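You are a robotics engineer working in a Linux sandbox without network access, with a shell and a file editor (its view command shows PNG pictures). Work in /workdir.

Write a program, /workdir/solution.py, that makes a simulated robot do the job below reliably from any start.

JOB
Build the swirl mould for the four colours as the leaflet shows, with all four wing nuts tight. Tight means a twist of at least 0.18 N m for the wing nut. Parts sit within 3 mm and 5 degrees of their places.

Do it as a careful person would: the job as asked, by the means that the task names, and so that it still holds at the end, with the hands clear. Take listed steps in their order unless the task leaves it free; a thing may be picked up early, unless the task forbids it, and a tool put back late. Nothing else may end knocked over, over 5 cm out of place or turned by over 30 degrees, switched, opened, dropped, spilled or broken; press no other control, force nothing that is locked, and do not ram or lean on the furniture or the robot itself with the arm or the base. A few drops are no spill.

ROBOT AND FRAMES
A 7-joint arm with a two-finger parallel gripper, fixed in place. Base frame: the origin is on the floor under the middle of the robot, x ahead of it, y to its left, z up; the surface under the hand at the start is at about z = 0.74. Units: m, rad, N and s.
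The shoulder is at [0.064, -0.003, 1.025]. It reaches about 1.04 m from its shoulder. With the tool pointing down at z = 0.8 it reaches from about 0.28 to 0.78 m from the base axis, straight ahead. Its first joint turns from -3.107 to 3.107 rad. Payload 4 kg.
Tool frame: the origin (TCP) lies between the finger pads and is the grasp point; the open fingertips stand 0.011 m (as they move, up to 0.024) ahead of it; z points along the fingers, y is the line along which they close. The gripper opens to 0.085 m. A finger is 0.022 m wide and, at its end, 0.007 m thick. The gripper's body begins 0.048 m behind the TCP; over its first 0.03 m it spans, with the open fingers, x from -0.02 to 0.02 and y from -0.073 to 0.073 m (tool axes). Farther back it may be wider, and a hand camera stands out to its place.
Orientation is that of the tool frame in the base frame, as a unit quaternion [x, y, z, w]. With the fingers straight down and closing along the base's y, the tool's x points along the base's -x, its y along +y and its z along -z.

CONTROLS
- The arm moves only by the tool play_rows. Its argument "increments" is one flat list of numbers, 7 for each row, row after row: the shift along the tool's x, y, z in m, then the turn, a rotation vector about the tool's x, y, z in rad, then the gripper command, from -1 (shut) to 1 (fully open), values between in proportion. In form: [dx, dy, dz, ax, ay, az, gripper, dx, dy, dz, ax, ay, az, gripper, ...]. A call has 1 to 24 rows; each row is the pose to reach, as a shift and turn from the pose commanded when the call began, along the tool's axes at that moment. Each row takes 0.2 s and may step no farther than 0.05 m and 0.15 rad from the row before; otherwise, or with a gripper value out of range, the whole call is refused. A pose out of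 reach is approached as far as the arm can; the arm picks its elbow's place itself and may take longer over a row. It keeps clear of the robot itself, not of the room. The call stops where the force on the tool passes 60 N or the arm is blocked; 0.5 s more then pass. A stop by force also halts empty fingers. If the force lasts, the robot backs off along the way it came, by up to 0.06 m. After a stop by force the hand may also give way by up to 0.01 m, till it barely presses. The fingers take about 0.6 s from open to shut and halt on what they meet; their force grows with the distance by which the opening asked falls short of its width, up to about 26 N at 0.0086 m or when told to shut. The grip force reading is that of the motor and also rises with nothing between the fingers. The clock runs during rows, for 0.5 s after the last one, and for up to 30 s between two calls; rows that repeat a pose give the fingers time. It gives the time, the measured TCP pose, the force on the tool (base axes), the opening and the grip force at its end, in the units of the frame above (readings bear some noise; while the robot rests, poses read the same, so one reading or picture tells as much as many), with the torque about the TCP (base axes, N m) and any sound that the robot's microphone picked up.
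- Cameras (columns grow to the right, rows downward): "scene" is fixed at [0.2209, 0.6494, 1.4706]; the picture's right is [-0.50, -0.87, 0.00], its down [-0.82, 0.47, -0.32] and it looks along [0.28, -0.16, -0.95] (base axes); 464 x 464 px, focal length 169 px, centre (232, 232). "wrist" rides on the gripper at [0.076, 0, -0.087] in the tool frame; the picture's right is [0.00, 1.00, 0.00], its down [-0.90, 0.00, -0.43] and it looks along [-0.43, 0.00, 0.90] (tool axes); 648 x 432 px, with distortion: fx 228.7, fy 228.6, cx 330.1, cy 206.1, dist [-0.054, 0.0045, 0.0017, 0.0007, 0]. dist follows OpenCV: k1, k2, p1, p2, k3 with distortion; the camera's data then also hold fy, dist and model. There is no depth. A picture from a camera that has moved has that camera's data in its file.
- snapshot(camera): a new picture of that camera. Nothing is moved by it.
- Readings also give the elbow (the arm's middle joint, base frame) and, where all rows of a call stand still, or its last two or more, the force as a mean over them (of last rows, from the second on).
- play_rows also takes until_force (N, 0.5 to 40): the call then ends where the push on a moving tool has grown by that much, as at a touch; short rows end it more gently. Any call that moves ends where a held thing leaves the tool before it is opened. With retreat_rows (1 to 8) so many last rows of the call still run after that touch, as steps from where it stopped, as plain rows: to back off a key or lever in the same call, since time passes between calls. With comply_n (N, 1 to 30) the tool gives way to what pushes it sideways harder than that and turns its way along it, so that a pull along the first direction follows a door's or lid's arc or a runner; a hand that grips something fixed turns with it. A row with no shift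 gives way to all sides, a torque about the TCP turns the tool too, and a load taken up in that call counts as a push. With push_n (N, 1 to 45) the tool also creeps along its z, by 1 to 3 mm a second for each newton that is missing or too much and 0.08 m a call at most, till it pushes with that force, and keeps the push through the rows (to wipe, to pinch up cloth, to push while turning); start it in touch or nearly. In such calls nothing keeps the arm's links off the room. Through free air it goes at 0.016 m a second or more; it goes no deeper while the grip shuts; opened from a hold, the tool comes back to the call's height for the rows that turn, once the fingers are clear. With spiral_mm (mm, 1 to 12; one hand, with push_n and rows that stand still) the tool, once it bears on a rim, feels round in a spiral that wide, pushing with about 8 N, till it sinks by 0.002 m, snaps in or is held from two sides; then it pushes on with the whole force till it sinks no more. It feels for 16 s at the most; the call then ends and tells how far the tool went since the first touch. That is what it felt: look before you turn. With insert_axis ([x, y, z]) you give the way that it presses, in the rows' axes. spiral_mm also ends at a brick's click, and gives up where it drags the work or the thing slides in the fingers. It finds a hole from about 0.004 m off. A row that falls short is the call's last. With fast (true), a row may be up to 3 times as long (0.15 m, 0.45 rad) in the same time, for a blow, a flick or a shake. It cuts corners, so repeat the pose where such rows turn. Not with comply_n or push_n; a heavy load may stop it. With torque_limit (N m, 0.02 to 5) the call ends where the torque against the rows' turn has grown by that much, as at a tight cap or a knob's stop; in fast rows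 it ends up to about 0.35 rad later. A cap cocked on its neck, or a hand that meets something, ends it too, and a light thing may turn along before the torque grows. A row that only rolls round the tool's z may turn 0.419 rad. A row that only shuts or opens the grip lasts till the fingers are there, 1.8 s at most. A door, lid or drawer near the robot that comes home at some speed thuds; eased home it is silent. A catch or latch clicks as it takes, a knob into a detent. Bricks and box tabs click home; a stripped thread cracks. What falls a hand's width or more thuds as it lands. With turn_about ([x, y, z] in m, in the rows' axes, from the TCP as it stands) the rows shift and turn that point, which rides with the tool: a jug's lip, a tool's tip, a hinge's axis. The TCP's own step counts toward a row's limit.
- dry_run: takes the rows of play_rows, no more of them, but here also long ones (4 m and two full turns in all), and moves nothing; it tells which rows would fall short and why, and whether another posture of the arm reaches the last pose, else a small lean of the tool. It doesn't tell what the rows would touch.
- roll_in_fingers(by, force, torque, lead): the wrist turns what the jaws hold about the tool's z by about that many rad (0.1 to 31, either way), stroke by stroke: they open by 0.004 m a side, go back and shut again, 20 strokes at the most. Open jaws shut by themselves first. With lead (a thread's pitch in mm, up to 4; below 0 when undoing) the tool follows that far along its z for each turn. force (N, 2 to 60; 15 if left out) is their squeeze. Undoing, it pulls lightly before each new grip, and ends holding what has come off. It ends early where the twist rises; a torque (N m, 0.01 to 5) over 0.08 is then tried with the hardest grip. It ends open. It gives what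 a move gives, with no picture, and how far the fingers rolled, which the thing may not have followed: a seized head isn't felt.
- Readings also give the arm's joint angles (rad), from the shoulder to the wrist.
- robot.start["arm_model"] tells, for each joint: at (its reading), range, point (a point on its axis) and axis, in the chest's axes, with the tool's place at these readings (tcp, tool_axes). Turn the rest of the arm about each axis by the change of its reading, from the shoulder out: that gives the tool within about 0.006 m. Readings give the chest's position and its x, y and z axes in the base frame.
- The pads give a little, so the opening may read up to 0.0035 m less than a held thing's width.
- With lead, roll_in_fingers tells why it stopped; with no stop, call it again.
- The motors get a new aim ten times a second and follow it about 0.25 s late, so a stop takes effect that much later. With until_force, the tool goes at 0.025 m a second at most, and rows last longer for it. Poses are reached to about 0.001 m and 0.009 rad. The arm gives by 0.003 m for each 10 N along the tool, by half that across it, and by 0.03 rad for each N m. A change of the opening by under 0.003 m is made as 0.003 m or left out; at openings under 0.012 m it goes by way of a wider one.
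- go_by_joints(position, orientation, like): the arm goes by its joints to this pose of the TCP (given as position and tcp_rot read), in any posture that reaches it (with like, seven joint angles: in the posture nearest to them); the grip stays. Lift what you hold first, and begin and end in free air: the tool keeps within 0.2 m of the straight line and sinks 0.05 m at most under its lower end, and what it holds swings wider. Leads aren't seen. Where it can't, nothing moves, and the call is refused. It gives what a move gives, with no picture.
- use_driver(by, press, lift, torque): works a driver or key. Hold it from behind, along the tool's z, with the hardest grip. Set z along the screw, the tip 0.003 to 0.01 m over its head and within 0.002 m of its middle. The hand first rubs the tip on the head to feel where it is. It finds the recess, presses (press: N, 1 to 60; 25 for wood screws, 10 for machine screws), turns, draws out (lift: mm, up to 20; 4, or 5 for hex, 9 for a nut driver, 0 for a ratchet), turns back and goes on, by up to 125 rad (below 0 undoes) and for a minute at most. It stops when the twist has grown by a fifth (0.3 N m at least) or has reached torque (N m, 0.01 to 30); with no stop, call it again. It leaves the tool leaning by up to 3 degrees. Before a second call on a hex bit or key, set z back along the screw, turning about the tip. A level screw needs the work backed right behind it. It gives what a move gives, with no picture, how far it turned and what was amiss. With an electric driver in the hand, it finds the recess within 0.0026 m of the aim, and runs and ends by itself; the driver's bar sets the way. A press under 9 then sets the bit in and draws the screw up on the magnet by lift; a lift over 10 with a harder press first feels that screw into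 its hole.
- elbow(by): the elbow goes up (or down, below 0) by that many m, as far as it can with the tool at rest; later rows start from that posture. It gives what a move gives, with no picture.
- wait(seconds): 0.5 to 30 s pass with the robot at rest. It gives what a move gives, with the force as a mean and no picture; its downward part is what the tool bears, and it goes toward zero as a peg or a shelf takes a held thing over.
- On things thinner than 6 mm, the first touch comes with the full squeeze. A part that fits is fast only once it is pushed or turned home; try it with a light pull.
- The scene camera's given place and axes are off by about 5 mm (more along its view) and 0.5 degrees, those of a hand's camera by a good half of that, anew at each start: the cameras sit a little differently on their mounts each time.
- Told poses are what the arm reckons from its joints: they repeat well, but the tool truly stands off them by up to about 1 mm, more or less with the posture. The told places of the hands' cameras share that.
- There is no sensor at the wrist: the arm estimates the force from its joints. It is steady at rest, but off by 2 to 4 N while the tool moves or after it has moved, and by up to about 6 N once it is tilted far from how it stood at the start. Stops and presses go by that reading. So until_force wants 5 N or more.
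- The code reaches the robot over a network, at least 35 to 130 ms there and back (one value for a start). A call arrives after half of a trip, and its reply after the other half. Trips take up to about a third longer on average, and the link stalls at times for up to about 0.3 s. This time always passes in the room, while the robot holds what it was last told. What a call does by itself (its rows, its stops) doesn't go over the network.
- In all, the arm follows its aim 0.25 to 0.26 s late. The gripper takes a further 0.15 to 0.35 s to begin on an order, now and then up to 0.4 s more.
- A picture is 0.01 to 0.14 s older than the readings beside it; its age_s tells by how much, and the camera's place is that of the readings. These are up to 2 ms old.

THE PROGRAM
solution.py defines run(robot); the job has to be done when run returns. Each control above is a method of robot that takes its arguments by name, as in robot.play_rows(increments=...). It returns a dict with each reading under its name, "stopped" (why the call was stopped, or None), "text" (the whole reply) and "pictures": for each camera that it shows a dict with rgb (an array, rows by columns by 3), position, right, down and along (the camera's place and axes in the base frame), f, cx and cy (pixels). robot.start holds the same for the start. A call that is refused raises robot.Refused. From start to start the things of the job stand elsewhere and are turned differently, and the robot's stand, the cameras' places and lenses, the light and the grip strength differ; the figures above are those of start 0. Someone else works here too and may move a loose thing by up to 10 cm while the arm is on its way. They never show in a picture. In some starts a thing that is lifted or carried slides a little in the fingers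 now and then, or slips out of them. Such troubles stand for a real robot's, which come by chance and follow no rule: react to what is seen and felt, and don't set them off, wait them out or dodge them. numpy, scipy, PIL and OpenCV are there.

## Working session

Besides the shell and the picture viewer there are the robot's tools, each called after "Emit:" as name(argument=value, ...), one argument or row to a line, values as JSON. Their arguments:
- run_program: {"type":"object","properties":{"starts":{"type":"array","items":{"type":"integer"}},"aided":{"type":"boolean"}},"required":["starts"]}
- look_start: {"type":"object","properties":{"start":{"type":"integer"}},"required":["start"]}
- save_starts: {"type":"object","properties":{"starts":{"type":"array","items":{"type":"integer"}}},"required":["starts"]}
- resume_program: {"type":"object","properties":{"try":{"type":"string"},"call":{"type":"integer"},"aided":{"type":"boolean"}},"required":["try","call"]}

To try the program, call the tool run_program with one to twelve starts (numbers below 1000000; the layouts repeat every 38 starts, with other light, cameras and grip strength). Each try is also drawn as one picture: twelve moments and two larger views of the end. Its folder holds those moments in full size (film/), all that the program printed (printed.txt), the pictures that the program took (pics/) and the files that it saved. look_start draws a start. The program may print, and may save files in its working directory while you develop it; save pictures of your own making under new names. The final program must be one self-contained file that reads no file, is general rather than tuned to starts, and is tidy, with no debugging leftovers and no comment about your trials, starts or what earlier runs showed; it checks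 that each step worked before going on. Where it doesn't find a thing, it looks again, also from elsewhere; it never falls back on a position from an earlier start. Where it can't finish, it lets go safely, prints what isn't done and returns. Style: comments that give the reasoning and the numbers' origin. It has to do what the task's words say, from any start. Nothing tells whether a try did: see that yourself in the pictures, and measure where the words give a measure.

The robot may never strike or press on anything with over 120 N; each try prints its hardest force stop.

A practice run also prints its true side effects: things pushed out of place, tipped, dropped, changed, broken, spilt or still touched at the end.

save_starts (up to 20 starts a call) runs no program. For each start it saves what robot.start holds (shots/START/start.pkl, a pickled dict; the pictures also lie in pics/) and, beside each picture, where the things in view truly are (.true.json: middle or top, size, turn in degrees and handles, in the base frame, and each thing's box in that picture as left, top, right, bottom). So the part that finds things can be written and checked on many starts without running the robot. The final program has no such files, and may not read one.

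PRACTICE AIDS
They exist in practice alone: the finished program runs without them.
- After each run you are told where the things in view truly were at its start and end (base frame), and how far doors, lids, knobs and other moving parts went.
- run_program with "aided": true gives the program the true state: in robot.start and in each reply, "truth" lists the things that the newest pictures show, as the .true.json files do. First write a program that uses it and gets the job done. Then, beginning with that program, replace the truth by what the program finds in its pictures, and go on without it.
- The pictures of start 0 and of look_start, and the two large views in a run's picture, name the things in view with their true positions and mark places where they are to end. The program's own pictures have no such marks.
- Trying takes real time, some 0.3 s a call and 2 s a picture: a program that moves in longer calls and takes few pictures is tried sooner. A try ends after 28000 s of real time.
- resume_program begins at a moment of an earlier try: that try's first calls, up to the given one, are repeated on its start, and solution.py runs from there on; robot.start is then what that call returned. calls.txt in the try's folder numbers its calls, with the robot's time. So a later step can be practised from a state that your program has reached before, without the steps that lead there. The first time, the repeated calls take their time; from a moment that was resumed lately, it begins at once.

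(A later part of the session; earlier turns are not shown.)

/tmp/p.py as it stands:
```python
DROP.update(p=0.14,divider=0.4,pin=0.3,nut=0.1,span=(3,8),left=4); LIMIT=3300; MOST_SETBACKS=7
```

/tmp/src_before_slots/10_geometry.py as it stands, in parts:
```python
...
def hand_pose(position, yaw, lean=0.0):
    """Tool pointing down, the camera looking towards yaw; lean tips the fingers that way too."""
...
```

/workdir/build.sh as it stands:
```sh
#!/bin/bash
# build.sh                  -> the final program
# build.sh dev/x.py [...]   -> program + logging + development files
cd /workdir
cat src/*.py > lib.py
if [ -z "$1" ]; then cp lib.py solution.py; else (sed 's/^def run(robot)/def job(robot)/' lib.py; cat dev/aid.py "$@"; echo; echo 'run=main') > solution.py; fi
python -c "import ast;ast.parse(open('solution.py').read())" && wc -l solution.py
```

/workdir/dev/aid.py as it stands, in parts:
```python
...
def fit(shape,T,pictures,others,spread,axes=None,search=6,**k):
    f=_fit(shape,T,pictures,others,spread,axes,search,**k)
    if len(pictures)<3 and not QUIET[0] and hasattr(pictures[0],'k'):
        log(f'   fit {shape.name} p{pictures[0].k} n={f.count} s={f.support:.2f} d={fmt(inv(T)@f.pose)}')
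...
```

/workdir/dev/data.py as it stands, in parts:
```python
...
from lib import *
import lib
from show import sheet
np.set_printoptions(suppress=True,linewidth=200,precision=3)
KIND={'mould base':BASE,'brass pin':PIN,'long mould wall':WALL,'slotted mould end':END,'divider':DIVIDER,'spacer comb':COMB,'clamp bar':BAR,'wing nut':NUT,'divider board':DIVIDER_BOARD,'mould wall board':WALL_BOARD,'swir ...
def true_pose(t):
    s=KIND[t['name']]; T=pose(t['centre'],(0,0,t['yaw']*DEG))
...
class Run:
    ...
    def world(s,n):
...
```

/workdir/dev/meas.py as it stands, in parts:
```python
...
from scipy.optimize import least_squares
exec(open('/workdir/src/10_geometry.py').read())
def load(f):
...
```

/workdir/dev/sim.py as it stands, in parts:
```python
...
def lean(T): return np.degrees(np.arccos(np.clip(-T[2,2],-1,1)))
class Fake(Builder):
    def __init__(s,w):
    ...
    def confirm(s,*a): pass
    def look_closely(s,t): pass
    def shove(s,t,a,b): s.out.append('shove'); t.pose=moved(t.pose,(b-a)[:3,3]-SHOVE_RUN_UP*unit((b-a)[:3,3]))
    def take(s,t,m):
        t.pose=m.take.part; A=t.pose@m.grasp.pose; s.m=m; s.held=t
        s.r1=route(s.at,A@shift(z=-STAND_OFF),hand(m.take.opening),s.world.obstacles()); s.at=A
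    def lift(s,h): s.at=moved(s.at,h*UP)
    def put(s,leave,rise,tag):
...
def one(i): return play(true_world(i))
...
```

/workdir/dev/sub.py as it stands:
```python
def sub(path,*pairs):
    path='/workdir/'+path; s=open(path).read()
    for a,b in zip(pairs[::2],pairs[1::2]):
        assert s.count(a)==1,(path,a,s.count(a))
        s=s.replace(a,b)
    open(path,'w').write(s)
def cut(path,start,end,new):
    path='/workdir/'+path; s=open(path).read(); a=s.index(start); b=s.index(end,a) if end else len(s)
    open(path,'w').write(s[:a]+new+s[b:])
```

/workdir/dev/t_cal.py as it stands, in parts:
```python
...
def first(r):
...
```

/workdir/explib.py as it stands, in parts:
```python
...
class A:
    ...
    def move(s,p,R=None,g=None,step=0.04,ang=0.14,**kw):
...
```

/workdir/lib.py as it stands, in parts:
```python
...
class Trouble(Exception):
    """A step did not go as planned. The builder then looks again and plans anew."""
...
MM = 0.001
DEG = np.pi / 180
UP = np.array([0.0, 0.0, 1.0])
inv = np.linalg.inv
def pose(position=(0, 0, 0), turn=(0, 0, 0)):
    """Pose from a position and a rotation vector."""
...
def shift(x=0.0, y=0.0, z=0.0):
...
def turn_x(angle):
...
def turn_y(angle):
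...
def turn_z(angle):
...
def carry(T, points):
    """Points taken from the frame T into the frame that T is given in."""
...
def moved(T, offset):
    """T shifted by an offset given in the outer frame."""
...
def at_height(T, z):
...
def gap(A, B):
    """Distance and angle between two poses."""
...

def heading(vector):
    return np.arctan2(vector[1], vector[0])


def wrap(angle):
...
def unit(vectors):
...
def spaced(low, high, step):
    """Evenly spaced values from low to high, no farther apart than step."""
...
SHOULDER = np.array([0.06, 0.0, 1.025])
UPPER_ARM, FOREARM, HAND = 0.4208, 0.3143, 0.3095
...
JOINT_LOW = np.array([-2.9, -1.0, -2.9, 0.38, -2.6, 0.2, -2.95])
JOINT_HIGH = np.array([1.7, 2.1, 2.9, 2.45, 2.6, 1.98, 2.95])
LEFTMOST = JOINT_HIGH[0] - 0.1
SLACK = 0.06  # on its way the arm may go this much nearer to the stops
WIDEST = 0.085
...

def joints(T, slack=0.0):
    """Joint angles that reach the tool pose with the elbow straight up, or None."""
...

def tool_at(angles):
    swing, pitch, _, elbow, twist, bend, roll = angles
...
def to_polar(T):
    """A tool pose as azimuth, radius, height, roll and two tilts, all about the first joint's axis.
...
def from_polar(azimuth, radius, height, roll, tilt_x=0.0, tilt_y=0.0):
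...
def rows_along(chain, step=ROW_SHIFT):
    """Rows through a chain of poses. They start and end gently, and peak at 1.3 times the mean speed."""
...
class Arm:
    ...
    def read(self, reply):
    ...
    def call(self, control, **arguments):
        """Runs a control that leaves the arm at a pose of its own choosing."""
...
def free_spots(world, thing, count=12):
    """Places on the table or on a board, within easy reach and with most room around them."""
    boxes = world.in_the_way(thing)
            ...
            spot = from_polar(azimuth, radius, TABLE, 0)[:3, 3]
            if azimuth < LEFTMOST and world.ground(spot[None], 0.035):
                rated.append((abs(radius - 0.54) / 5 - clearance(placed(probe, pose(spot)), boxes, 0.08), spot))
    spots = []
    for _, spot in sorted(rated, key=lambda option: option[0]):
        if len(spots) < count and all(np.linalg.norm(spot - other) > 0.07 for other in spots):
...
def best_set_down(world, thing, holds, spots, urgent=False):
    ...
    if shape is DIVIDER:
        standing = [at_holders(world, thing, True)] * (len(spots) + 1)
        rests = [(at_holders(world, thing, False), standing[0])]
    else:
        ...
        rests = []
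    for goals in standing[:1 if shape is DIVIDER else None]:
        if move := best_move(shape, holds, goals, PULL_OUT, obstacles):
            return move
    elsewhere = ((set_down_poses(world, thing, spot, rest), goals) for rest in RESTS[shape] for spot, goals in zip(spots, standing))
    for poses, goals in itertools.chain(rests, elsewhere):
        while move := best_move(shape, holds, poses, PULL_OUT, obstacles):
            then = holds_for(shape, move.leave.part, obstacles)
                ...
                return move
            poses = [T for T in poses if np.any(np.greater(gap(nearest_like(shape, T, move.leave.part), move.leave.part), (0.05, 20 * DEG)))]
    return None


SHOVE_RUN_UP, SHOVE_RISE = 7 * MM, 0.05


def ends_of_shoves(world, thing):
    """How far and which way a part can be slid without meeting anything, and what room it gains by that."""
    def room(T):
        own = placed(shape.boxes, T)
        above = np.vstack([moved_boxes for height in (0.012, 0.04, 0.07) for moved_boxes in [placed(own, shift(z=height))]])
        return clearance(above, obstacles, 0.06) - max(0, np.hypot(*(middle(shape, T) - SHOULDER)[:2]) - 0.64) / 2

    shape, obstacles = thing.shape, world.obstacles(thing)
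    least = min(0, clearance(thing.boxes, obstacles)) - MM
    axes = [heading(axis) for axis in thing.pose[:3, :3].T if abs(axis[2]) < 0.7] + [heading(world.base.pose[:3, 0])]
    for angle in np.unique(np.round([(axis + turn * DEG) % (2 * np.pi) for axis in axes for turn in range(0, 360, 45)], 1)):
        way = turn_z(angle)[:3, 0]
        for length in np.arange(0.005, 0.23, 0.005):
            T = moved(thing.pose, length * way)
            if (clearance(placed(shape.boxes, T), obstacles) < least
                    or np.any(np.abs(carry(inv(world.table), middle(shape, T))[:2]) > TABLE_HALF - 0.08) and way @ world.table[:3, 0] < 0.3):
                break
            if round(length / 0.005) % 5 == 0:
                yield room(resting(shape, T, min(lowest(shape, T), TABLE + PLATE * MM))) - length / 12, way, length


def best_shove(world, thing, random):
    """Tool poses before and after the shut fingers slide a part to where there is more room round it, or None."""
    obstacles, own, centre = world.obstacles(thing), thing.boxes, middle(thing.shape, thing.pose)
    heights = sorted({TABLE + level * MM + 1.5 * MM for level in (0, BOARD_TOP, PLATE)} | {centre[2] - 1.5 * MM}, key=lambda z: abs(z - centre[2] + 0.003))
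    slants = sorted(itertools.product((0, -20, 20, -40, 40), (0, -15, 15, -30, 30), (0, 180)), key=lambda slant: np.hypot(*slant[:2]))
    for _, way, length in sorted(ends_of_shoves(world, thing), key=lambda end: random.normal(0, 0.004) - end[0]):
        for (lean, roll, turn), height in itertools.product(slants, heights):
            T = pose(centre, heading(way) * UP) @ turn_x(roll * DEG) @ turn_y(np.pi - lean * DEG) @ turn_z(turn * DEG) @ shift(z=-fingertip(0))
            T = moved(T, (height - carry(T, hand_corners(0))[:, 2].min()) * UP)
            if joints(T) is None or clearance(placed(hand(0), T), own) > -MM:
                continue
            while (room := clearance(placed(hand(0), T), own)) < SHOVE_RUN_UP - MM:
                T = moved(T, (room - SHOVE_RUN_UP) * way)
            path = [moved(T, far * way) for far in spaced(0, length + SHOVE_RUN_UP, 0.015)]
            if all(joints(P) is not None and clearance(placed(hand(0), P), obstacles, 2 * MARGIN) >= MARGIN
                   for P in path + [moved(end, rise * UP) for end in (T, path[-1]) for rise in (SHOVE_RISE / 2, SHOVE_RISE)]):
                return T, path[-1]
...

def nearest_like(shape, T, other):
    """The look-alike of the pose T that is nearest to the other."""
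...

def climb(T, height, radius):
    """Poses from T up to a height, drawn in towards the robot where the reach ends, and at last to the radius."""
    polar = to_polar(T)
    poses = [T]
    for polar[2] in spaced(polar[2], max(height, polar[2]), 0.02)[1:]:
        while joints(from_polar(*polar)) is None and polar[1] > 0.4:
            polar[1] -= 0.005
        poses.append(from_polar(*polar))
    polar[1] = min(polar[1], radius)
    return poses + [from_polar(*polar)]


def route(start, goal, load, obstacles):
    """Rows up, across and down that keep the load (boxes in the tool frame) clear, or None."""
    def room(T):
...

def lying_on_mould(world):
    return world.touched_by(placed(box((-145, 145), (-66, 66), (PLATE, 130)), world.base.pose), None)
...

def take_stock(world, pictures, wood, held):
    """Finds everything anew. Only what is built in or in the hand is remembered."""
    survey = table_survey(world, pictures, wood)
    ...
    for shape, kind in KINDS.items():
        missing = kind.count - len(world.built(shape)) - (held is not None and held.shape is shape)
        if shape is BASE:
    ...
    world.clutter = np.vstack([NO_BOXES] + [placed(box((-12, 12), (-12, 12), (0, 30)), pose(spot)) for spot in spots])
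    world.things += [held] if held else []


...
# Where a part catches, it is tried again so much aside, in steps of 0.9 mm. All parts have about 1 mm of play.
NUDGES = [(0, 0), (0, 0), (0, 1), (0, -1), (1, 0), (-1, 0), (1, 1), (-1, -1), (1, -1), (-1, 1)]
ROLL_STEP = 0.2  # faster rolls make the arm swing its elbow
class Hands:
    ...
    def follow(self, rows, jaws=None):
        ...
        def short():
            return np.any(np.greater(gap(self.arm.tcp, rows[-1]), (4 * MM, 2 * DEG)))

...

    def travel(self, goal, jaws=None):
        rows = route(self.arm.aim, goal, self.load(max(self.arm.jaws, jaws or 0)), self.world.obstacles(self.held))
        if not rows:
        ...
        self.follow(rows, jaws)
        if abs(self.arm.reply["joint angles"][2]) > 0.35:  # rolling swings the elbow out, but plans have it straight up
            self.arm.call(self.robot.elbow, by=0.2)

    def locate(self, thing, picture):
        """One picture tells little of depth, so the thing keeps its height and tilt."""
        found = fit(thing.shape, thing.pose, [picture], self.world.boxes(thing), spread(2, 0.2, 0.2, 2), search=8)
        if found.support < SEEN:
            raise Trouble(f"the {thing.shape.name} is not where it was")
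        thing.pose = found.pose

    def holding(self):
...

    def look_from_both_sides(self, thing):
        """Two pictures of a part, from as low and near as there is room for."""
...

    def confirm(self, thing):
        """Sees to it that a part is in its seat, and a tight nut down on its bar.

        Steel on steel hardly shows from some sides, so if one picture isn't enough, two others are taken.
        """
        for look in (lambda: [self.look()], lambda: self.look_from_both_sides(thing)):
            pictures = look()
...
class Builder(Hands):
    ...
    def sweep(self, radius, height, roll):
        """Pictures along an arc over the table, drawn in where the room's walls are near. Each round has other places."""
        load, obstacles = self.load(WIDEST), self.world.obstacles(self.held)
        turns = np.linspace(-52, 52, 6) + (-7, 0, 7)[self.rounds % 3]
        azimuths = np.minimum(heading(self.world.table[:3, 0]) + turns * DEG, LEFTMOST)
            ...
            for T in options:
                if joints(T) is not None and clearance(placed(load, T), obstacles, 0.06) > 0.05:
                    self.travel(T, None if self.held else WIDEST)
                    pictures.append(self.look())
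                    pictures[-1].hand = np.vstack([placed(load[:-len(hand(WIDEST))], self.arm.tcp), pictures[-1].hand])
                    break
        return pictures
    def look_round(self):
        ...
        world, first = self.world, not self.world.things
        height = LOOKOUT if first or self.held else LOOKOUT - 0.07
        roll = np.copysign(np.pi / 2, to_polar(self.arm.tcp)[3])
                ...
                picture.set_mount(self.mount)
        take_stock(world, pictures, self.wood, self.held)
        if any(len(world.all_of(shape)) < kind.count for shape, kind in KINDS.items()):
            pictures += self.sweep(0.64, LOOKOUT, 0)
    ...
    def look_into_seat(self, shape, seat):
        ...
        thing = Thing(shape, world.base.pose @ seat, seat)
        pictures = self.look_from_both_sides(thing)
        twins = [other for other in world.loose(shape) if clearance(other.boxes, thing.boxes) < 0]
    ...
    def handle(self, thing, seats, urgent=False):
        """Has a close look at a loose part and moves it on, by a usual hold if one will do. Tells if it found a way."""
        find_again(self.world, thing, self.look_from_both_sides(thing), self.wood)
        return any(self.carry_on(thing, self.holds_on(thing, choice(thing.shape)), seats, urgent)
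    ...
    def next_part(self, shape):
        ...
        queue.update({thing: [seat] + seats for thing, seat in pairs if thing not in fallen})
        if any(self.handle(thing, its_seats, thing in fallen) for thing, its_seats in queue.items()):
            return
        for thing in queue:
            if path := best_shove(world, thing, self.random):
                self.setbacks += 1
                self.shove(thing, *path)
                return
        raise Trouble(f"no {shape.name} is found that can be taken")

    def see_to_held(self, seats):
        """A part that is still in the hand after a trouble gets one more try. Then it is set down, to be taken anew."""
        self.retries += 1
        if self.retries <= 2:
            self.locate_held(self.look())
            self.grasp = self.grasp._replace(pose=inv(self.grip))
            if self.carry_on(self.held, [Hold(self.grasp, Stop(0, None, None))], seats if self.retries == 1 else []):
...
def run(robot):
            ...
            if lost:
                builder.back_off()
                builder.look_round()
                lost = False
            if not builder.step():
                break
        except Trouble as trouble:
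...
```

```bash
cd /workdir/dev; cp -r ../src /tmp/src_before_AG; cat > /tmp/e.py <<'EOF'
from sub import *
# A, C, D
sub('src/70_hands.py',
'''NUDGES = [(0, 0), (0, 0), (0, 1), (0, -1), (1, 0), (-1, 0), (1, 1), (-1, -1), (1, -1), (-1, 1)]''',
'''NUDGES = [(0, 0), (0, 0), (0, 1), (0, -1), (1, 0), (-1, 0), (0, 2), (0, -2), (1, 1), (-1, -1), (1, -1), (-1, 1), (0, 3), (0, -3)]''',
'''    def travel(self, goal, jaws=None):
        rows = route(''','''    def raise_elbow(self):
        """Rolling swings the elbow out, but plans have it straight up."""
        if abs(self.arm.reply["joint angles"][2]) > 0.35:
            self.arm.call(self.robot.elbow, by=0.2)

    def travel(self, goal, jaws=None):
        self.raise_elbow()
        rows = route(''',
'''        if abs(self.arm.reply["joint angles"][2]) > 0.35:  # rolling swings the elbow out, but plans have it straight up
            self.arm.call(self.robot.elbow, by=0.2)

    def locate(''','''        self.raise_elbow()

    def locate(''',
'''        """One picture tells little of depth, so the thing keeps its height and tilt."""
        found = fit(thing.shape, thing.pose, [picture], self.world.boxes(thing), spread(2, 0.2, 0.2, 2), search=8)
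        if found.support < SEEN:
            raise Trouble(f"the {thing.shape.name} is not where it was")
        thing.pose = found.pose
''','''        """One picture tells little of depth, so the thing keeps its height and tilt if it can."""
        for play in (spread(2, 0.2, 0.2, 2), spread(2, 1, 0.5, 2)):
            found = fit(thing.shape, thing.pose, [picture], self.world.boxes(thing), play, search=8)
            if found.support > SEEN:
                thing.pose = found.pose
                return
        raise Trouble(f"the {thing.shape.name} is not where it was")
''')
cut('src/70_hands.py','    def look_from_both_sides','    def confirm','''    def look_closely(self, thing):
        """Three pictures of a part, with the hand rolled between them, from as low and near as there is room for."""
        def sees_top(T):
            x, y, z = carry(inv(T @ self.mount), top)
            return abs(x) < 1.2 * z and abs(y) < 0.8 * z  # a little within the camera's field

        top = np.r_[middle(thing.shape, thing.pose)[:2], corners(thing.boxes)[:, 2].max()]
        (azimuth, radius), obstacles = to_polar(pose(top))[:2], self.world.obstacles()
        rolls = np.linspace(1, -1, 7) * np.copysign(80 * DEG, to_polar(self.arm.tcp)[3])
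        for above, back in sorted(itertools.product(np.arange(0.06, 0.24, 0.02), np.arange(0, 0.32, 0.02)), key=sum):
            place = min(azimuth, LEFTMOST), radius - np.copysign(back, radius - 0.45), min(top[2], OVERHEAD) + above
            poses = [from_polar(*place, roll) for roll in rolls]
            if (sees_top(poses[0]) or sees_top(poses[-1])) and all(
                    joints(T) is not None and clearance(placed(hand(WIDEST), T), obstacles) > 0.025 for T in poses):
                self.travel(poses[0], WIDEST)
                pictures = [self.look()]
                for half in (poses[:4], poses[3:]):
                    self.follow(rows_along(half))
                    pictures.append(self.look())
                return pictures
        raise Trouble("there is no room for a closer look")

''')
sub('src/70_hands.py','lambda: self.look_from_both_sides(thing)','lambda: self.look_closely(thing)',
"so if one picture isn't enough, two others are taken.","so if one picture isn't enough, more are taken.")
# B, F
sub('src/80_builder.py',
'''        load, obstacles = self.load(WIDEST), self.world.obstacles(self.held)
''','''        obstacles = self.world.obstacles()
''',
'''clearance(placed(load, T), obstacles, 0.06) > 0.05:
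                    self.travel(T, None if self.held else WIDEST)
                    pictures.append(self.look())
                    pictures[-1].hand = np.vstack([placed(load[:-len(hand(WIDEST))], self.arm.tcp), pictures[-1].hand])
''','''clearance(placed(hand(WIDEST), T), obstacles, 0.06) > 0.05:
                    self.travel(T, WIDEST)
                    pictures.append(self.look())
''',
'''LOOKOUT if first or self.held else''','''LOOKOUT if first else''',
'''        take_stock(world, pictures, self.wood, self.held)
        if any''','''        take_stock(world, pictures, self.wood)
        if any''',
'''            take_stock(world, pictures, self.wood, self.held)''','''            take_stock(world, pictures, self.wood)''',
'''pictures = self.look_from_both_sides(thing)''','''pictures = self.look_closely(thing)''',
'''thing, self.look_from_both_sides(thing), self.wood''','''thing, self.look_closely(thing), self.wood''',
'''        if any(self.handle(thing, its_seats, thing in fallen) for thing, its_seats in queue.items()):
            return
        for thing in queue:
            if path := best_shove(world, thing, self.random):
                self.setbacks += 1
                self.shove(thing, *path)
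                return
        raise Trouble(f"no {shape.name} is found that can be taken")
''','''        if any(self.handle(thing, its_seats, thing in fallen) for thing, its_seats in queue.items()):
            return
        if not any(self.make_room(thing) for thing in queue):
            raise Trouble(f"no {shape.name} is found that can be taken")
        self.setbacks += 1

    def make_room(self, thing):
        """Takes away a part that keeps the hand from this one, or else shoves this one clear. Tells if it found a way."""
        if any(self.handle(other, []) for other in blocking(self.world, thing)):
            return True
        path = best_shove(self.world, thing, self.random)
        if path:
            self.shove(thing, *path)
        return bool(path)
''')
sub('src/90_run.py','''                builder.back_off()
                builder.look_round()
                lost = False
''','''                builder.back_off()
            if lost and not builder.held:  # a part that is carried round might fall anywhere
                builder.look_round()
                lost = False
''')
sub('src/65_stock.py','def take_stock(world, pictures, wood, held):','def take_stock(world, pictures, wood):',
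'Only what is built in or in the hand is remembered.','Only what is built in is remembered.',
' - (held is not None and held.shape is shape)','',
'''    world.things += [held] if held else []
''','')
sub('src/60_mould.py','''def lying_on_mould(world):''','''def blocking(world, thing):
    """The loose parts near this one without which there would be more holds on it, the worst first."""
    def holds(*without):
        return len(holds_for(thing.shape, thing.pose, world.obstacles(thing, *without)))

    near = [other for other in world.loose(*SEATS) if other is not thing and clearance(other.boxes, thing.boxes, 0.1) < 0.06]
    return sorted((other for other in near if holds(other) > holds()), key=holds, reverse=True)


def lying_on_mould(world):''')
# E, G, tidying
sub('src/50_plan.py',
'''            if azimuth < LEFTMOST and world.ground(spot[None], 0.035):
                rated.append((abs(radius - 0.54) / 5 - clearance(placed(probe, pose(spot)), boxes, 0.08), spot))
''','''            if azimuth < LEFTMOST and world.ground(spot[None], 0.035):
                brink = (TABLE_HALF - np.abs(carry(inv(world.table), spot)[:2])).min() - 0.04
                rated.append((abs(radius - 0.54) / 5 - min(brink, clearance(placed(probe, pose(spot)), boxes, 0.08)), spot))
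''',
'"""Places on the table or on a board, within easy reach and with most room around them."""',
'"""Places on the table or on a board, within easy reach, with most room around them and away from the table\'s edge."""',
'''        standing = [at_holders(world, thing, True)] * (len(spots) + 1)
''','''        standing = [at_holders(world, thing, True)]
''',
'''    for goals in standing[:1 if shape is DIVIDER else None]:''','''    for goals in standing:''',
'''    elsewhere = ((set_down_poses(world, thing, spot, rest), goals) for rest in RESTS[shape] for spot, goals in zip(spots, standing))
''','''    elsewhere = ((set_down_poses(world, thing, spot, rest), goals)
                 for rest in RESTS[shape] for spot, goals in zip(spots, itertools.cycle(standing)))
''',
'''            poses = [T for T in poses if np.any(np.greater(gap(nearest_like(shape, T, move.leave.part), move.leave.part), (0.05, 20 * DEG)))]
''','''            poses = [T for T in poses if not within(nearest_like(shape, T, move.leave.part), move.leave.part, 0.05, 20 * DEG)]
''')
sub('src/10_geometry.py','''def heading(''','''def within(A, B, far, angle):
    return bool(np.all(np.less(gap(A, B), (far, angle))))


def heading(''')
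sub('src/70_hands.py','''return np.any(np.greater(gap(self.arm.tcp, rows[-1]), (4 * MM, 2 * DEG)))''','''return not within(self.arm.tcp, rows[-1], 4 * MM, 2 * DEG)''')
cut('src/50_plan.py','def climb(','def route(','''def climb(T, height, radius):
    """Poses from T up to a height, and at last drawn in to the radius. Where a joint nears its stop, radius or roll give way."""
    easings = [np.array([0, out, 0, roll, 0, 0]) for out, roll in ((-0.005, 0), (0, 0.02), (0, -0.02), (0.005, 0))]
    polar = to_polar(T)
    poses = [T]
    for polar[2] in spaced(polar[2], max(height, polar[2]), 0.02)[1:]:
        options = (polar + steps * easing for steps in range(40) for easing in easings)
        polar = next((eased for eased in options if joints(from_polar(*eased)) is not None), polar)
        poses.append(from_polar(*polar))
    polar[1] = min(polar[1], radius)
    return poses + [from_polar(*polar)]


''')
cut('src/50_plan.py','SHOVE_RUN_UP, SHOVE_RISE','def nearest_like(','''SHOVE_RUN_UP, SHOVE_RISE = 7 * MM, 0.05


def slides(world, thing):
    """The ways and lengths by which a part can be slid without meeting anything, each with a merit before it."""
    def merit(T, length):
        """Room above and beside the part counts; so do the reach that it asks for and the length of the slide."""
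        own = placed(shape.boxes, resting(shape, T, min(lowest(shape, T), TABLE + PLATE * MM)))
        above = np.vstack([placed(own, shift(z=height)) for height in (0.012, 0.04, 0.07)])
        reach = np.hypot(*(middle(shape, T) - SHOULDER)[:2])
        return clearance(above, obstacles, 0.06) - max(0, reach - 0.64) / 2 - length / 12

    shape, obstacles = thing.shape, world.obstacles(thing)
    least = min(0, clearance(thing.boxes, obstacles)) - MM
    axes = [heading(axis) for axis in thing.pose[:3, :3].T if abs(axis[2]) < 0.7] + [heading(world.base.pose[:3, 0])]
    for angle in np.unique(np.round([wrap(axis + turn * DEG) for axis in axes for turn in range(0, 360, 45)], 1)):
        way = turn_z(angle)[:3, 0]
        for length in range(5, 230, 5):
            T = moved(thing.pose, length * MM * way)
            at_brink = np.any(np.abs(carry(inv(world.table), middle(shape, T))[:2]) > TABLE_HALF - 0.08)
            if clearance(placed(shape.boxes, T), obstacles) < least or at_brink and way @ world.table[:3, 0] < 0.3:
                break
            if length % 25 == 0:
                yield merit(T, length * MM), way, length * MM


def behind(thing, way):
    """Poses of the shut hand, the most upright first, from which it meets a part after a short run along the way."""
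    centre = middle(thing.shape, thing.pose)
    heights = [TABLE + (level + 1.5) * MM for level in (0, BOARD_TOP, PLATE)] + [centre[2] - 1.5 * MM]
    slants = sorted(itertools.product((0, -20, 20, -40, 40), (0, -15, 15, -30, 30)), key=np.linalg.norm)
    for (lean, tilt), turn, height in itertools.product(slants, (0, np.pi), sorted(heights, key=lambda z: abs(z - centre[2] + 3 * MM))):
        T = pose(centre, heading(way) * UP) @ turn_x(tilt * DEG) @ turn_y(np.pi - lean * DEG) @ turn_z(turn) @ shift(z=-fingertip(0))
        T = moved(T, (height - carry(T, hand_corners(0))[:, 2].min()) * UP)
        if joints(T) is not None and clearance(placed(hand(0), T), thing.boxes) < -MM:
            while (room := clearance(placed(hand(0), T), thing.boxes)) < SHOVE_RUN_UP - MM:
                T = moved(T, (room - SHOVE_RUN_UP) * way)
            yield T


def best_shove(world, thing, random):
    """Tool poses before and after the shut fingers slide a part to where there is more room round it, or None."""
    obstacles = world.obstacles(thing)
    for _, way, length in sorted(slides(world, thing), key=lambda slide: random.normal(0, 0.004) - slide[0]):
        for start in behind(thing, way):
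            path = [moved(start, far * way) for far in spaced(0, length + SHOVE_RUN_UP, 0.015)]
            over_ends = [moved(end, rise * UP) for end in (start, path[-1]) for rise in (SHOVE_RISE / 2, SHOVE_RISE)]
            if all(joints(T) is not None and clearance(placed(hand(0), T), obstacles, 2 * MARGIN) >= MARGIN for T in path + over_ends):
                return start, path[-1]
    return None


''')
sub('dev/aid.py','len(pictures)<3','len(pictures)<4')
sub('dev/sim.py','    def look_closely(s,t): pass\n','    def look_closely(s,t):\n        s.arm=type("A",(),dict(tcp=s.at))(); s.mount=MOUNT; s.travel=lambda T,j: s.hop(T); s.follow=lambda r:setattr(s,"at",r[-1]); Hands.look_closely(s,t)\n    def hop(s,T):\n        if not route(s.at,T,hand(WIDEST),s.world.obstacles()): s.out.append("!R0")\n        s.at=T\n',
'class Fake(Builder):','import lib\nlib.find_again=lambda *a:None\nMOUNT=np.eye(4); MOUNT[:3,:3]=np.c_[[0,1,0],unit(np.array([-0.9,0,-0.43])),unit(np.array([-0.43,0,0.9]))]; MOUNT[:3,3]=(0.076,0,-0.087)\nclass Fake(Builder):\n    wood=None')
EOF
cp /tmp/e.py e_tmp.py; python e_tmp.py; rm e_tmp.py; cd ..; ./build.sh; grep -n "wrap(\|hand_pose" lib.py; cd dev; OMP_NUM_THREADS=1 timeout 560 python sim.py
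```

```text
2396 solution.py
92:def wrap(angle):
105:def hand_pose(position, yaw, lean=0.0):
1416:    for angle in np.unique(np.round([wrap(axis + turn * DEG) for axis in axes for turn in range(0, 360, 45)], 1)):
0 bs0/0 ns30/42 H35,3 n30/60 18s
1 cs0/0 bs0/0 nR10/10 H75,0 w20/20 n30/60 23s
2 n30/60 nR0/0 14s
3 bs0/0 H15,4 n20/70 nR20/20 nR0/0 23s
4 H55,4 d20/20 n30/60 n20/70 nR0/0 19s
5 bs0/0 ns10/62 !R0 H115,4 w40/40 d20/20 n30/60 n20/70 21s
6 ns40/32 H47,4 w20/20 d20/20 n20/70 nR20/20 n20/70 18s
7 cs20/25 bs0/0 nR0/0 H65,6 w20/20 d20/20 n30/60 n20/70 n30/60 20s
8 bs0/0 H75,7 w20/20 n20/70 n20/70 n30/60 n50/40 14s
9 bs0/0 nR0/0 n20/70 n30/60 n30/60 13s
10 bs0/0 ns10/62 cs10/63 n20/70 nR10/10 ns10/62 20s
11 cs10/10 ns40/32 H75,0 wR20/70 w50/40 d20/20 n20/70 n20/70 20s
12 d20/20 n30/60 n20/70 nR20/20 n60/30 13s
13 nR0/0 c20/20 n20/70 n30/60 n20/70 n30/60 16s
14 nR10/10 H105,48 d20/20 d40/40 n32/60 nR0/0 n40/50 19s
15 cs0/0 bs0/0 ns30/42 ns40/32 H76,0 w20/20 !no nut is found that can be taken [0] 16s
16 cs0/0 bs0/0 w20/20 !no nut is found that can be taken [0] 10s
17 H36,2 d20/20 d30/30 n20/70 nR0/0 nR0/0 n40/50 24s
18 bs0/0 n20/70 n20/70 n20/70 12s
19 cs0/0 H29,8 d20/20 d30/30 n20/70 n30/60 n60/30 11s
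20 bs0/0 w20/20 nR0/0 !no nut is found that can be taken [0] 16s
21 cs0/0 bs0/0 !no pin is found that can be taken [0] 4s
22 nR0/0 n20/70 18s
23 H5,1 d20/20 nR0/0 n20/70 !no nut is found that can be taken [0] 18s
24 bs0/0 n40/50 !no nut is found that can be taken [0] 10s
25 bs0/0 nR0/0 n50/40 !no nut is found that can be taken [0] 14s
26 bs0/0 H75,2 d20/20 n20/70 n30/60 !no nut is found that can be taken [0] 15s
27 n20/70 n20/70 !no nut is found that can be taken [0] 12s
28 nR10/10 n20/70 n20/70 n30/60 nR30/30 n30/60 15s
29 cs20/20 bs0/0 n20/70 !no nut is found that can be taken [0] 14s
30 bs0/0 H14,11 d20/20 n30/60 n30/60 !no nut is found that can be taken [0] 12s
31 cs0/0 H65,7 d20/20 d30/30 n20/70 nR20/20 n20/70 16s
32 H6,4 d20/20 n20/70 n20/70 !no nut is found that can be taken [0] 11s
33 d20/20 n20/70 n30/60 nR0/0 n30/60 16s
34 cs0/0 H65,13 d30/30 n30/60 nR40/40 n20/70 !no nut is found that can be taken [0] 15s
35 ns20/52 H24,0 cs0/63 n20/70 nR0/0 !no nut is found that can be taken [0] 17s
36 cs0/0 bs10/10 H35,3 !no pin is found that can be taken [0] 5s
37 cs10/10 n20/70 nR20/20 n20/70 !no nut is found that can be taken [0] 13s
```

```bash
cd /workdir/dev; python - <<'EOF'
from sub import *
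cut('src/10_geometry.py','def hand_pose(',None,'')
EOF
tail -5 ../src/10_geometry.py; grep -ln hand_pose *.py; cd ..; ./build.sh; cd dev; cat > /tmp/t.py <<'EOF'
import sys; sys.path.insert(0,'/workdir/dev')
from sim import *
def hop(s,T):
    ob=s.world.obstacles()
    if not route(s.at,T,hand(WIDEST),ob):
        print('R0',np.round(to_polar(s.at),2),np.round(joints(s.at,SLACK),2),np.round(to_polar(T),2),np.round(joints(T),2))
        load=hand(WIDEST)
        for T0 in (s.at,T):
            up=climb(T0,T0[2,3]+OVERHEAD-corners(placed(load,T0))[:,2].min(),1)
            print([ (joints(P,SLACK) is not None, round(clearance(placed(load,P),ob),3)) for P in up])
    s.at=T
Fake.hop=hop
print(one(5))
EOF
OMP_NUM_THREADS=1 python /tmp/t.py
```

```text
def spaced(low, high, step):
    """Evenly spaced values from low to high, no farther apart than step."""
    return np.linspace(low, high, max(2, int(np.ceil((high - low) / step)) + 1))


2391 solution.py
R0 [ 0.34  0.44  0.79 -0.6  -0.61 -0.89] [0.96 1.04 0.   2.42 2.05 1.21 2.83] [ 0.55  0.66  0.88 -1.4  -0.    0.  ] [ 0.55  1.01  0.    0.76  0.    1.37 -1.4 ]
[(True, np.float64(0.017)), (True, np.float64(0.017)), (True, np.float64(0.017)), (True, np.float64(0.004)), (True, np.float64(0.015)), (True, 0.03), (True, 0.03)]
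[(True, 0.03), (True, 0.03), (True, 0.03)]
bs0/0 ns10/62 H115,4 w40/40 d20/20 n30/60 n20/70 20s
```

```bash
cd /workdir/dev; cat > /tmp/t.py <<'EOF'
import sys; sys.path.insert(0,'/workdir/dev')
from sim import *
def hop(s,T):
    ob=s.world.obstacles()
    if not route(s.at,T,hand(WIDEST),ob):
        load=hand(WIDEST); T0=s.at
        up=climb(T0,T0[2,3]+OVERHEAD-corners(placed(load,T0))[:,2].min(),1)
        for P in up:
            print(np.round(to_polar(P),3),np.round(joints(P,SLACK),2),[(t.shape.name,round(c,3)) for t in s.world.things if (c:=clearance(placed(load,P),t.boxes))<0.03],clearance(placed(load,P),s.world.room))
        raise SystemExit
    s.at=T
Fake.hop=hop
print(one(5))
EOF
OMP_NUM_THREADS=1 python /tmp/t.py
```

```text
[ 0.339  0.441  0.794 -0.601 -0.612 -0.893] [0.96 1.04 0.   2.42 2.05 1.21 2.83] [('pin', np.float64(0.017)), ('wall board', np.float64(0.016))] 0.03
[ 0.339  0.441  0.813 -0.601 -0.612 -0.893] [0.96 0.97 0.   2.43 2.03 1.19 2.87] [('pin', np.float64(0.017)), ('wall board', np.float64(0.025))] 0.03
[ 0.339  0.441  0.832 -0.601 -0.612 -0.893] [0.96 0.9  0.   2.45 2.01 1.16 2.93] [('pin', np.float64(0.017))] 0.03
[ 0.339  0.566  0.852 -0.601 -0.612 -0.893] [ 0.76  0.84  0.    2.11  2.01  0.99 -2.94] [('pin', np.float64(0.002)), ('pin', np.float64(0.012)), ('end', np.float64(0.028))] 0.03
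[ 0.339  0.566  0.871 -0.601 -0.612 -0.893] [ 0.76  0.79  0.    2.11  1.98  0.97 -2.89] [('pin', np.float64(0.014)), ('pin', np.float64(0.017))] 0.03
[ 0.339  0.566  0.89  -0.601 -0.612 -0.893] [ 0.76  0.74  0.    2.11  1.95  0.95 -2.83] [] 0.03
[ 0.339  0.566  0.89  -0.601 -0.612 -0.893] [ 0.76  0.74  0.    2.11  1.95  0.95 -2.83] [] 0.03
```

```bash
cd /workdir/dev; python - <<'EOF'
from sub import *
cut('src/20_arm.py','def joints(','def tool_at','''def solve(T, slack=0.0):
    """Joint angles for a tool pose, with the elbow straight up. Only the elbow is kept to its range."""
    x, y, z = (T[:3, 3] - HAND * T[:3, 2] - SHOULDER).tolist()
    bend = (x * x + y * y + z * z - UPPER_ARM**2 - FOREARM**2) / (2 * UPPER_ARM * FOREARM)
    swing, elbow = math.atan2(y, x), min(max(math.acos(max(min(bend, 1), -1)), JOINT_LOW[3] - slack), JOINT_HIGH[3] + slack)
    pitch = math.atan2(math.hypot(x, y), z) - math.atan2(FOREARM * math.sin(elbow), UPPER_ARM + FOREARM * math.cos(elbow))
    a, b, c, d = math.cos(swing), math.sin(swing), math.cos(pitch + elbow), math.sin(pitch + elbow)
    rest = np.array([[a * c, b * c, -d], [-b, a, 0], [a * d, b * d, c]]) @ T[:3, :3]
    return np.array([swing, pitch, 0.0, elbow, math.atan2(-rest[1, 2], rest[0, 2]),
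                     math.atan2(math.hypot(*rest[:2, 2]), rest[2, 2]), math.atan2(rest[2, 1], rest[2, 0])])


def joints(T, slack=0.0):
    """Joint angles that reach the tool pose, or None."""
    angles = solve(T, slack)
    return angles if ((JOINT_LOW - slack < angles) & (angles < JOINT_HIGH + slack)).all() else None


''')
cut('src/50_plan.py','def climb(','def route(','''def climb(T, height, radius):
    """Poses from T up to a height, and at last drawn in to the radius. A joint that nears its stop stays there."""
    poses = [T]
    for z in spaced(T[2, 3], max(height, T[2, 3]), 0.02)[1:]:
        before, angles = solve(poses[-1]), solve(at_height(poses[-1], z))
        poses.append(tool_at(np.clip(before + wrap(angles - before), JOINT_LOW, JOINT_HIGH)))
    polar = to_polar(poses[-1])
    polar[1] = min(polar[1], radius)
    return poses + [from_polar(*polar)]


''')
EOF
cd ..; ./build.sh; cd dev; cat > /tmp/t.py <<'EOF'
import sys; sys.path.insert(0,'/workdir/dev')
from lib import *
for T in (from_polar(0.3,0.70,0.8,0.3),from_polar(0.3,0.76,0.78,0.3,0,-0.4),from_polar(0.339,0.441,0.794,-0.601,-0.612,-0.893),from_polar(0.2,0.36,0.8,1.)):
    for P in climb(T,1.0,1): print(np.round(to_polar(P),3),np.round(joints(P,SLACK),2))
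    print()
EOF
cd /workdir; python -c "
import sys; sys.path.insert(0,'/workdir'); exec(open('/tmp/t.py').read())"
```

```text
2392 solution.py
[ 0.3  0.7  0.8  0.3 -0.  -0. ] [0.3  1.2  0.   0.58 0.   1.36 0.3 ]
[ 0.3   0.7   0.82  0.3  -0.   -0.  ] [0.3  1.19 0.   0.55 0.   1.4  0.3 ]
[ 0.3   0.7   0.84  0.3  -0.   -0.  ] [0.3  1.17 0.   0.52 0.   1.45 0.3 ]
[ 0.3   0.7   0.86  0.3   0.   -0.  ] [ 0.3   1.16  0.    0.48 -0.    1.5   0.3 ]
[ 0.3   0.7   0.88  0.3  -0.   -0.  ] [0.3  1.16 0.   0.42 0.   1.56 0.3 ]
[ 0.3    0.698  0.9    0.3   -0.    -0.   ] [0.3  1.15 0.   0.38 0.   1.61 0.3 ]
[ 0.3    0.693  0.918  0.3    0.    -0.   ] [ 0.3   1.12  0.    0.38 -0.    1.64  0.3 ]
[ 0.3    0.687  0.938  0.3   -0.    -0.   ] [0.3  1.1  0.   0.38 0.   1.67 0.3 ]
[ 0.3    0.68   0.958  0.3    0.    -0.   ] [ 0.3   1.07  0.    0.38 -0.    1.69  0.3 ]
[ 0.3    0.673  0.977  0.3   -0.    -0.   ] [0.3  1.04 0.   0.38 0.   1.72 0.3 ]
[ 0.3    0.665  0.997  0.3   -0.    -0.   ] [0.3  1.01 0.   0.38 0.   1.75 0.3 ]
[ 0.3    0.665  0.997  0.3   -0.    -0.   ] [0.3  1.01 0.   0.38 0.   1.75 0.3 ]

[ 0.3   0.76  0.78  0.3  -0.   -0.4 ] [0.3  1.07 0.   1.04 0.   0.63 0.3 ]
[ 0.3   0.76  0.8   0.3   0.   -0.4 ] [ 0.3   1.04  0.    1.03 -0.    0.67  0.3 ]
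[ 0.3   0.76  0.82  0.3   0.   -0.4 ] [ 0.3   1.02  0.    1.02 -0.    0.71  0.3 ]
[ 0.3   0.76  0.84  0.3  -0.   -0.4 ] [0.3  0.99 0.   1.   0.   0.75 0.3 ]
[ 0.3   0.76  0.86  0.3  -0.   -0.4 ] [0.3  0.97 0.   0.98 0.   0.79 0.3 ]
[ 0.3   0.76  0.88  0.3   0.   -0.4 ] [ 0.3   0.95  0.    0.96 -0.    0.83  0.3 ]
[ 0.3   0.76  0.9   0.3   0.   -0.4 ] [ 0.3   0.93  0.    0.93 -0.    0.88  0.3 ]
[ 0.3   0.76  0.92  0.3  -0.   -0.4 ] [0.3  0.92 0.   0.89 0.   0.93 0.3 ]
[ 0.3   0.76  0.94  0.3  -0.   -0.4 ] [0.3  0.9  0.   0.86 0.   0.98 0.3 ]
[ 0.3   0.76  0.96  0.3   0.   -0.4 ] [ 0.3   0.89  0.    0.81 -0.    1.03  0.3 ]
[ 0.3   0.76  0.98  0.3  -0.   -0.4 ] [0.3  0.89 0.   0.77 0.   1.09 0.3 ]
[ 0.3   0.76  1.    0.3   0.   -0.4 ] [ 0.3   0.88  0.    0.71 -0.    1.15  0.3 ]
[ 0.3   0.76  1.    0.3  -0.   -0.4 ] [0.3  0.88 0.   0.71 0.   1.15 0.3 ]

[ 0.339  0.441  0.794 -0.601 -0.612 -0.893] [0.96 1.04 0.   2.42 2.05 1.21 2.82]
[ 0.339  0.441  0.813 -0.601 -0.612 -0.893] [0.96 0.98 0.   2.43 2.03 1.19 2.87]
[ 0.339  0.441  0.831 -0.601 -0.612 -0.893] [0.96 0.91 0.   2.45 2.01 1.17 2.92]
[ 0.341  0.442  0.85  -0.641 -0.614 -0.892] [0.96 0.84 0.   2.45 1.99 1.14 2.95]
[ 0.343  0.444  0.869 -0.715 -0.616 -0.89 ] [0.96 0.77 0.   2.45 1.96 1.11 2.95]
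[ 0.343  0.444  0.888 -0.789 -0.616 -0.89 ] [0.96 0.7  0.   2.45 1.92 1.09 2.95]
[ 0.343  0.444  0.906 -0.868 -0.616 -0.89 ] [0.96 0.63 0.   2.45 1.88 1.06 2.95]
[ 0.343  0.444  0.925 -0.952 -0.616 -0.89 ] [0.96 0.56 0.   2.44 1.84 1.04 2.95]
[ 0.343  0.444  0.944 -1.042 -0.616 -0.89 ] [0.96 0.49 0.   2.43 1.8  1.02 2.95]
[ 0.343  0.444  0.963 -1.135 -0.616 -0.89 ] [0.96 0.43 0.   2.41 1.75 1.   2.95]
[ 0.343  0.444  0.981 -1.231 -0.616 -0.89 ] [0.96 0.37 0.   2.39 1.69 0.99 2.95]
[ 0.343  0.444  1.    -1.328 -0.616 -0.89 ] [0.96 0.31 0.   2.37 1.64 0.98 2.95]
[ 0.343  0.444  1.    -1.328 -0.616 -0.89 ] [0.96 0.31 0.   2.37 1.64 0.98 2.95]

[ 0.2   0.36  0.8   1.   -0.   -0.  ] [0.2  0.53 0.   2.12 0.   0.48 1.  ]
[ 0.2   0.36  0.82  1.    0.   -0.  ] [ 0.2   0.48  0.    2.11 -0.    0.55  1.  ]
[ 0.2   0.36  0.84  1.    0.   -0.  ] [ 0.2   0.44  0.    2.09 -0.    0.62  1.  ]
[ 0.2   0.36  0.86  1.   -0.   -0.  ] [0.2  0.39 0.   2.06 0.   0.68 1.  ]
[ 0.2   0.36  0.88  1.    0.   -0.  ] [ 0.2   0.35  0.    2.04 -0.    0.75  1.  ]
[ 0.2   0.36  0.9   1.   -0.   -0.  ] [0.2  0.32 0.   2.01 0.   0.82 1.  ]
[ 0.2   0.36  0.92  1.   -0.    0.  ] [0.2  0.28 0.   1.98 0.   0.88 1.  ]
[ 0.2   0.36  0.94  1.   -0.    0.  ] [0.2  0.25 0.   1.94 0.   0.95 1.  ]
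[ 0.2   0.36  0.96  1.   -0.    0.  ] [0.2  0.22 0.   1.9  0.   1.01 1.  ]
[0.2  0.36 0.98 1.   0.   0.  ] [ 0.2   0.2   0.    1.86 -0.    1.08  1.  ]
[0.2  0.36 1.   1.   0.   0.  ] [ 0.2   0.18  0.    1.82 -0.    1.15  1.  ]
[0.2  0.36 1.   1.   0.   0.  ] [ 0.2   0.18  0.    1.82 -0.    1.15  1.  ]
```

```bash
cd /workdir/dev; python - <<'EOF'
import pickle,glob,numpy as np,sys
sys.path.insert(0,'/workdir')
from lib import *
J=[];G=[]
for f in glob.glob('/workdir/shots/*/start.pkl'):
    d=pickle.load(open(f,'rb')); J.append(d['joint angles'])
    T=pose(d['position'],Rotation.from_quat(d['tcp_rot']).as_rotvec()); r=climb(T,TABLE+0.22,0.6); G.append(gap(r[0],r[-1]))
print(len(J),np.min(J,0),np.max(J,0),np.max(G,0))
EOF
OMP_NUM_THREADS=1 timeout 560 python sim.py | grep -E '!R|LOOP|shove|no room|Error'; echo done
```

```text
38 [-0.773  0.243 -1.614  1.283 -0.677  1.161 -2.587] [1.667 0.75  1.412 1.681 0.752 1.67  2.641] [2.71947991e-16 1.11359770e-01]
done
```

```bash
cd /workdir; cat dev/full.py; echo 'LIMIT=3300; MOST_SETBACKS=9' > /tmp/p.py; ./build.sh dev/full.py /tmp/p.py; df -h /workdir | tail -1; du -sh runs
```

```text
2503 solution.py
/dev/vda        252G  5.9G   76G   8% /
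4.1G	runs
```

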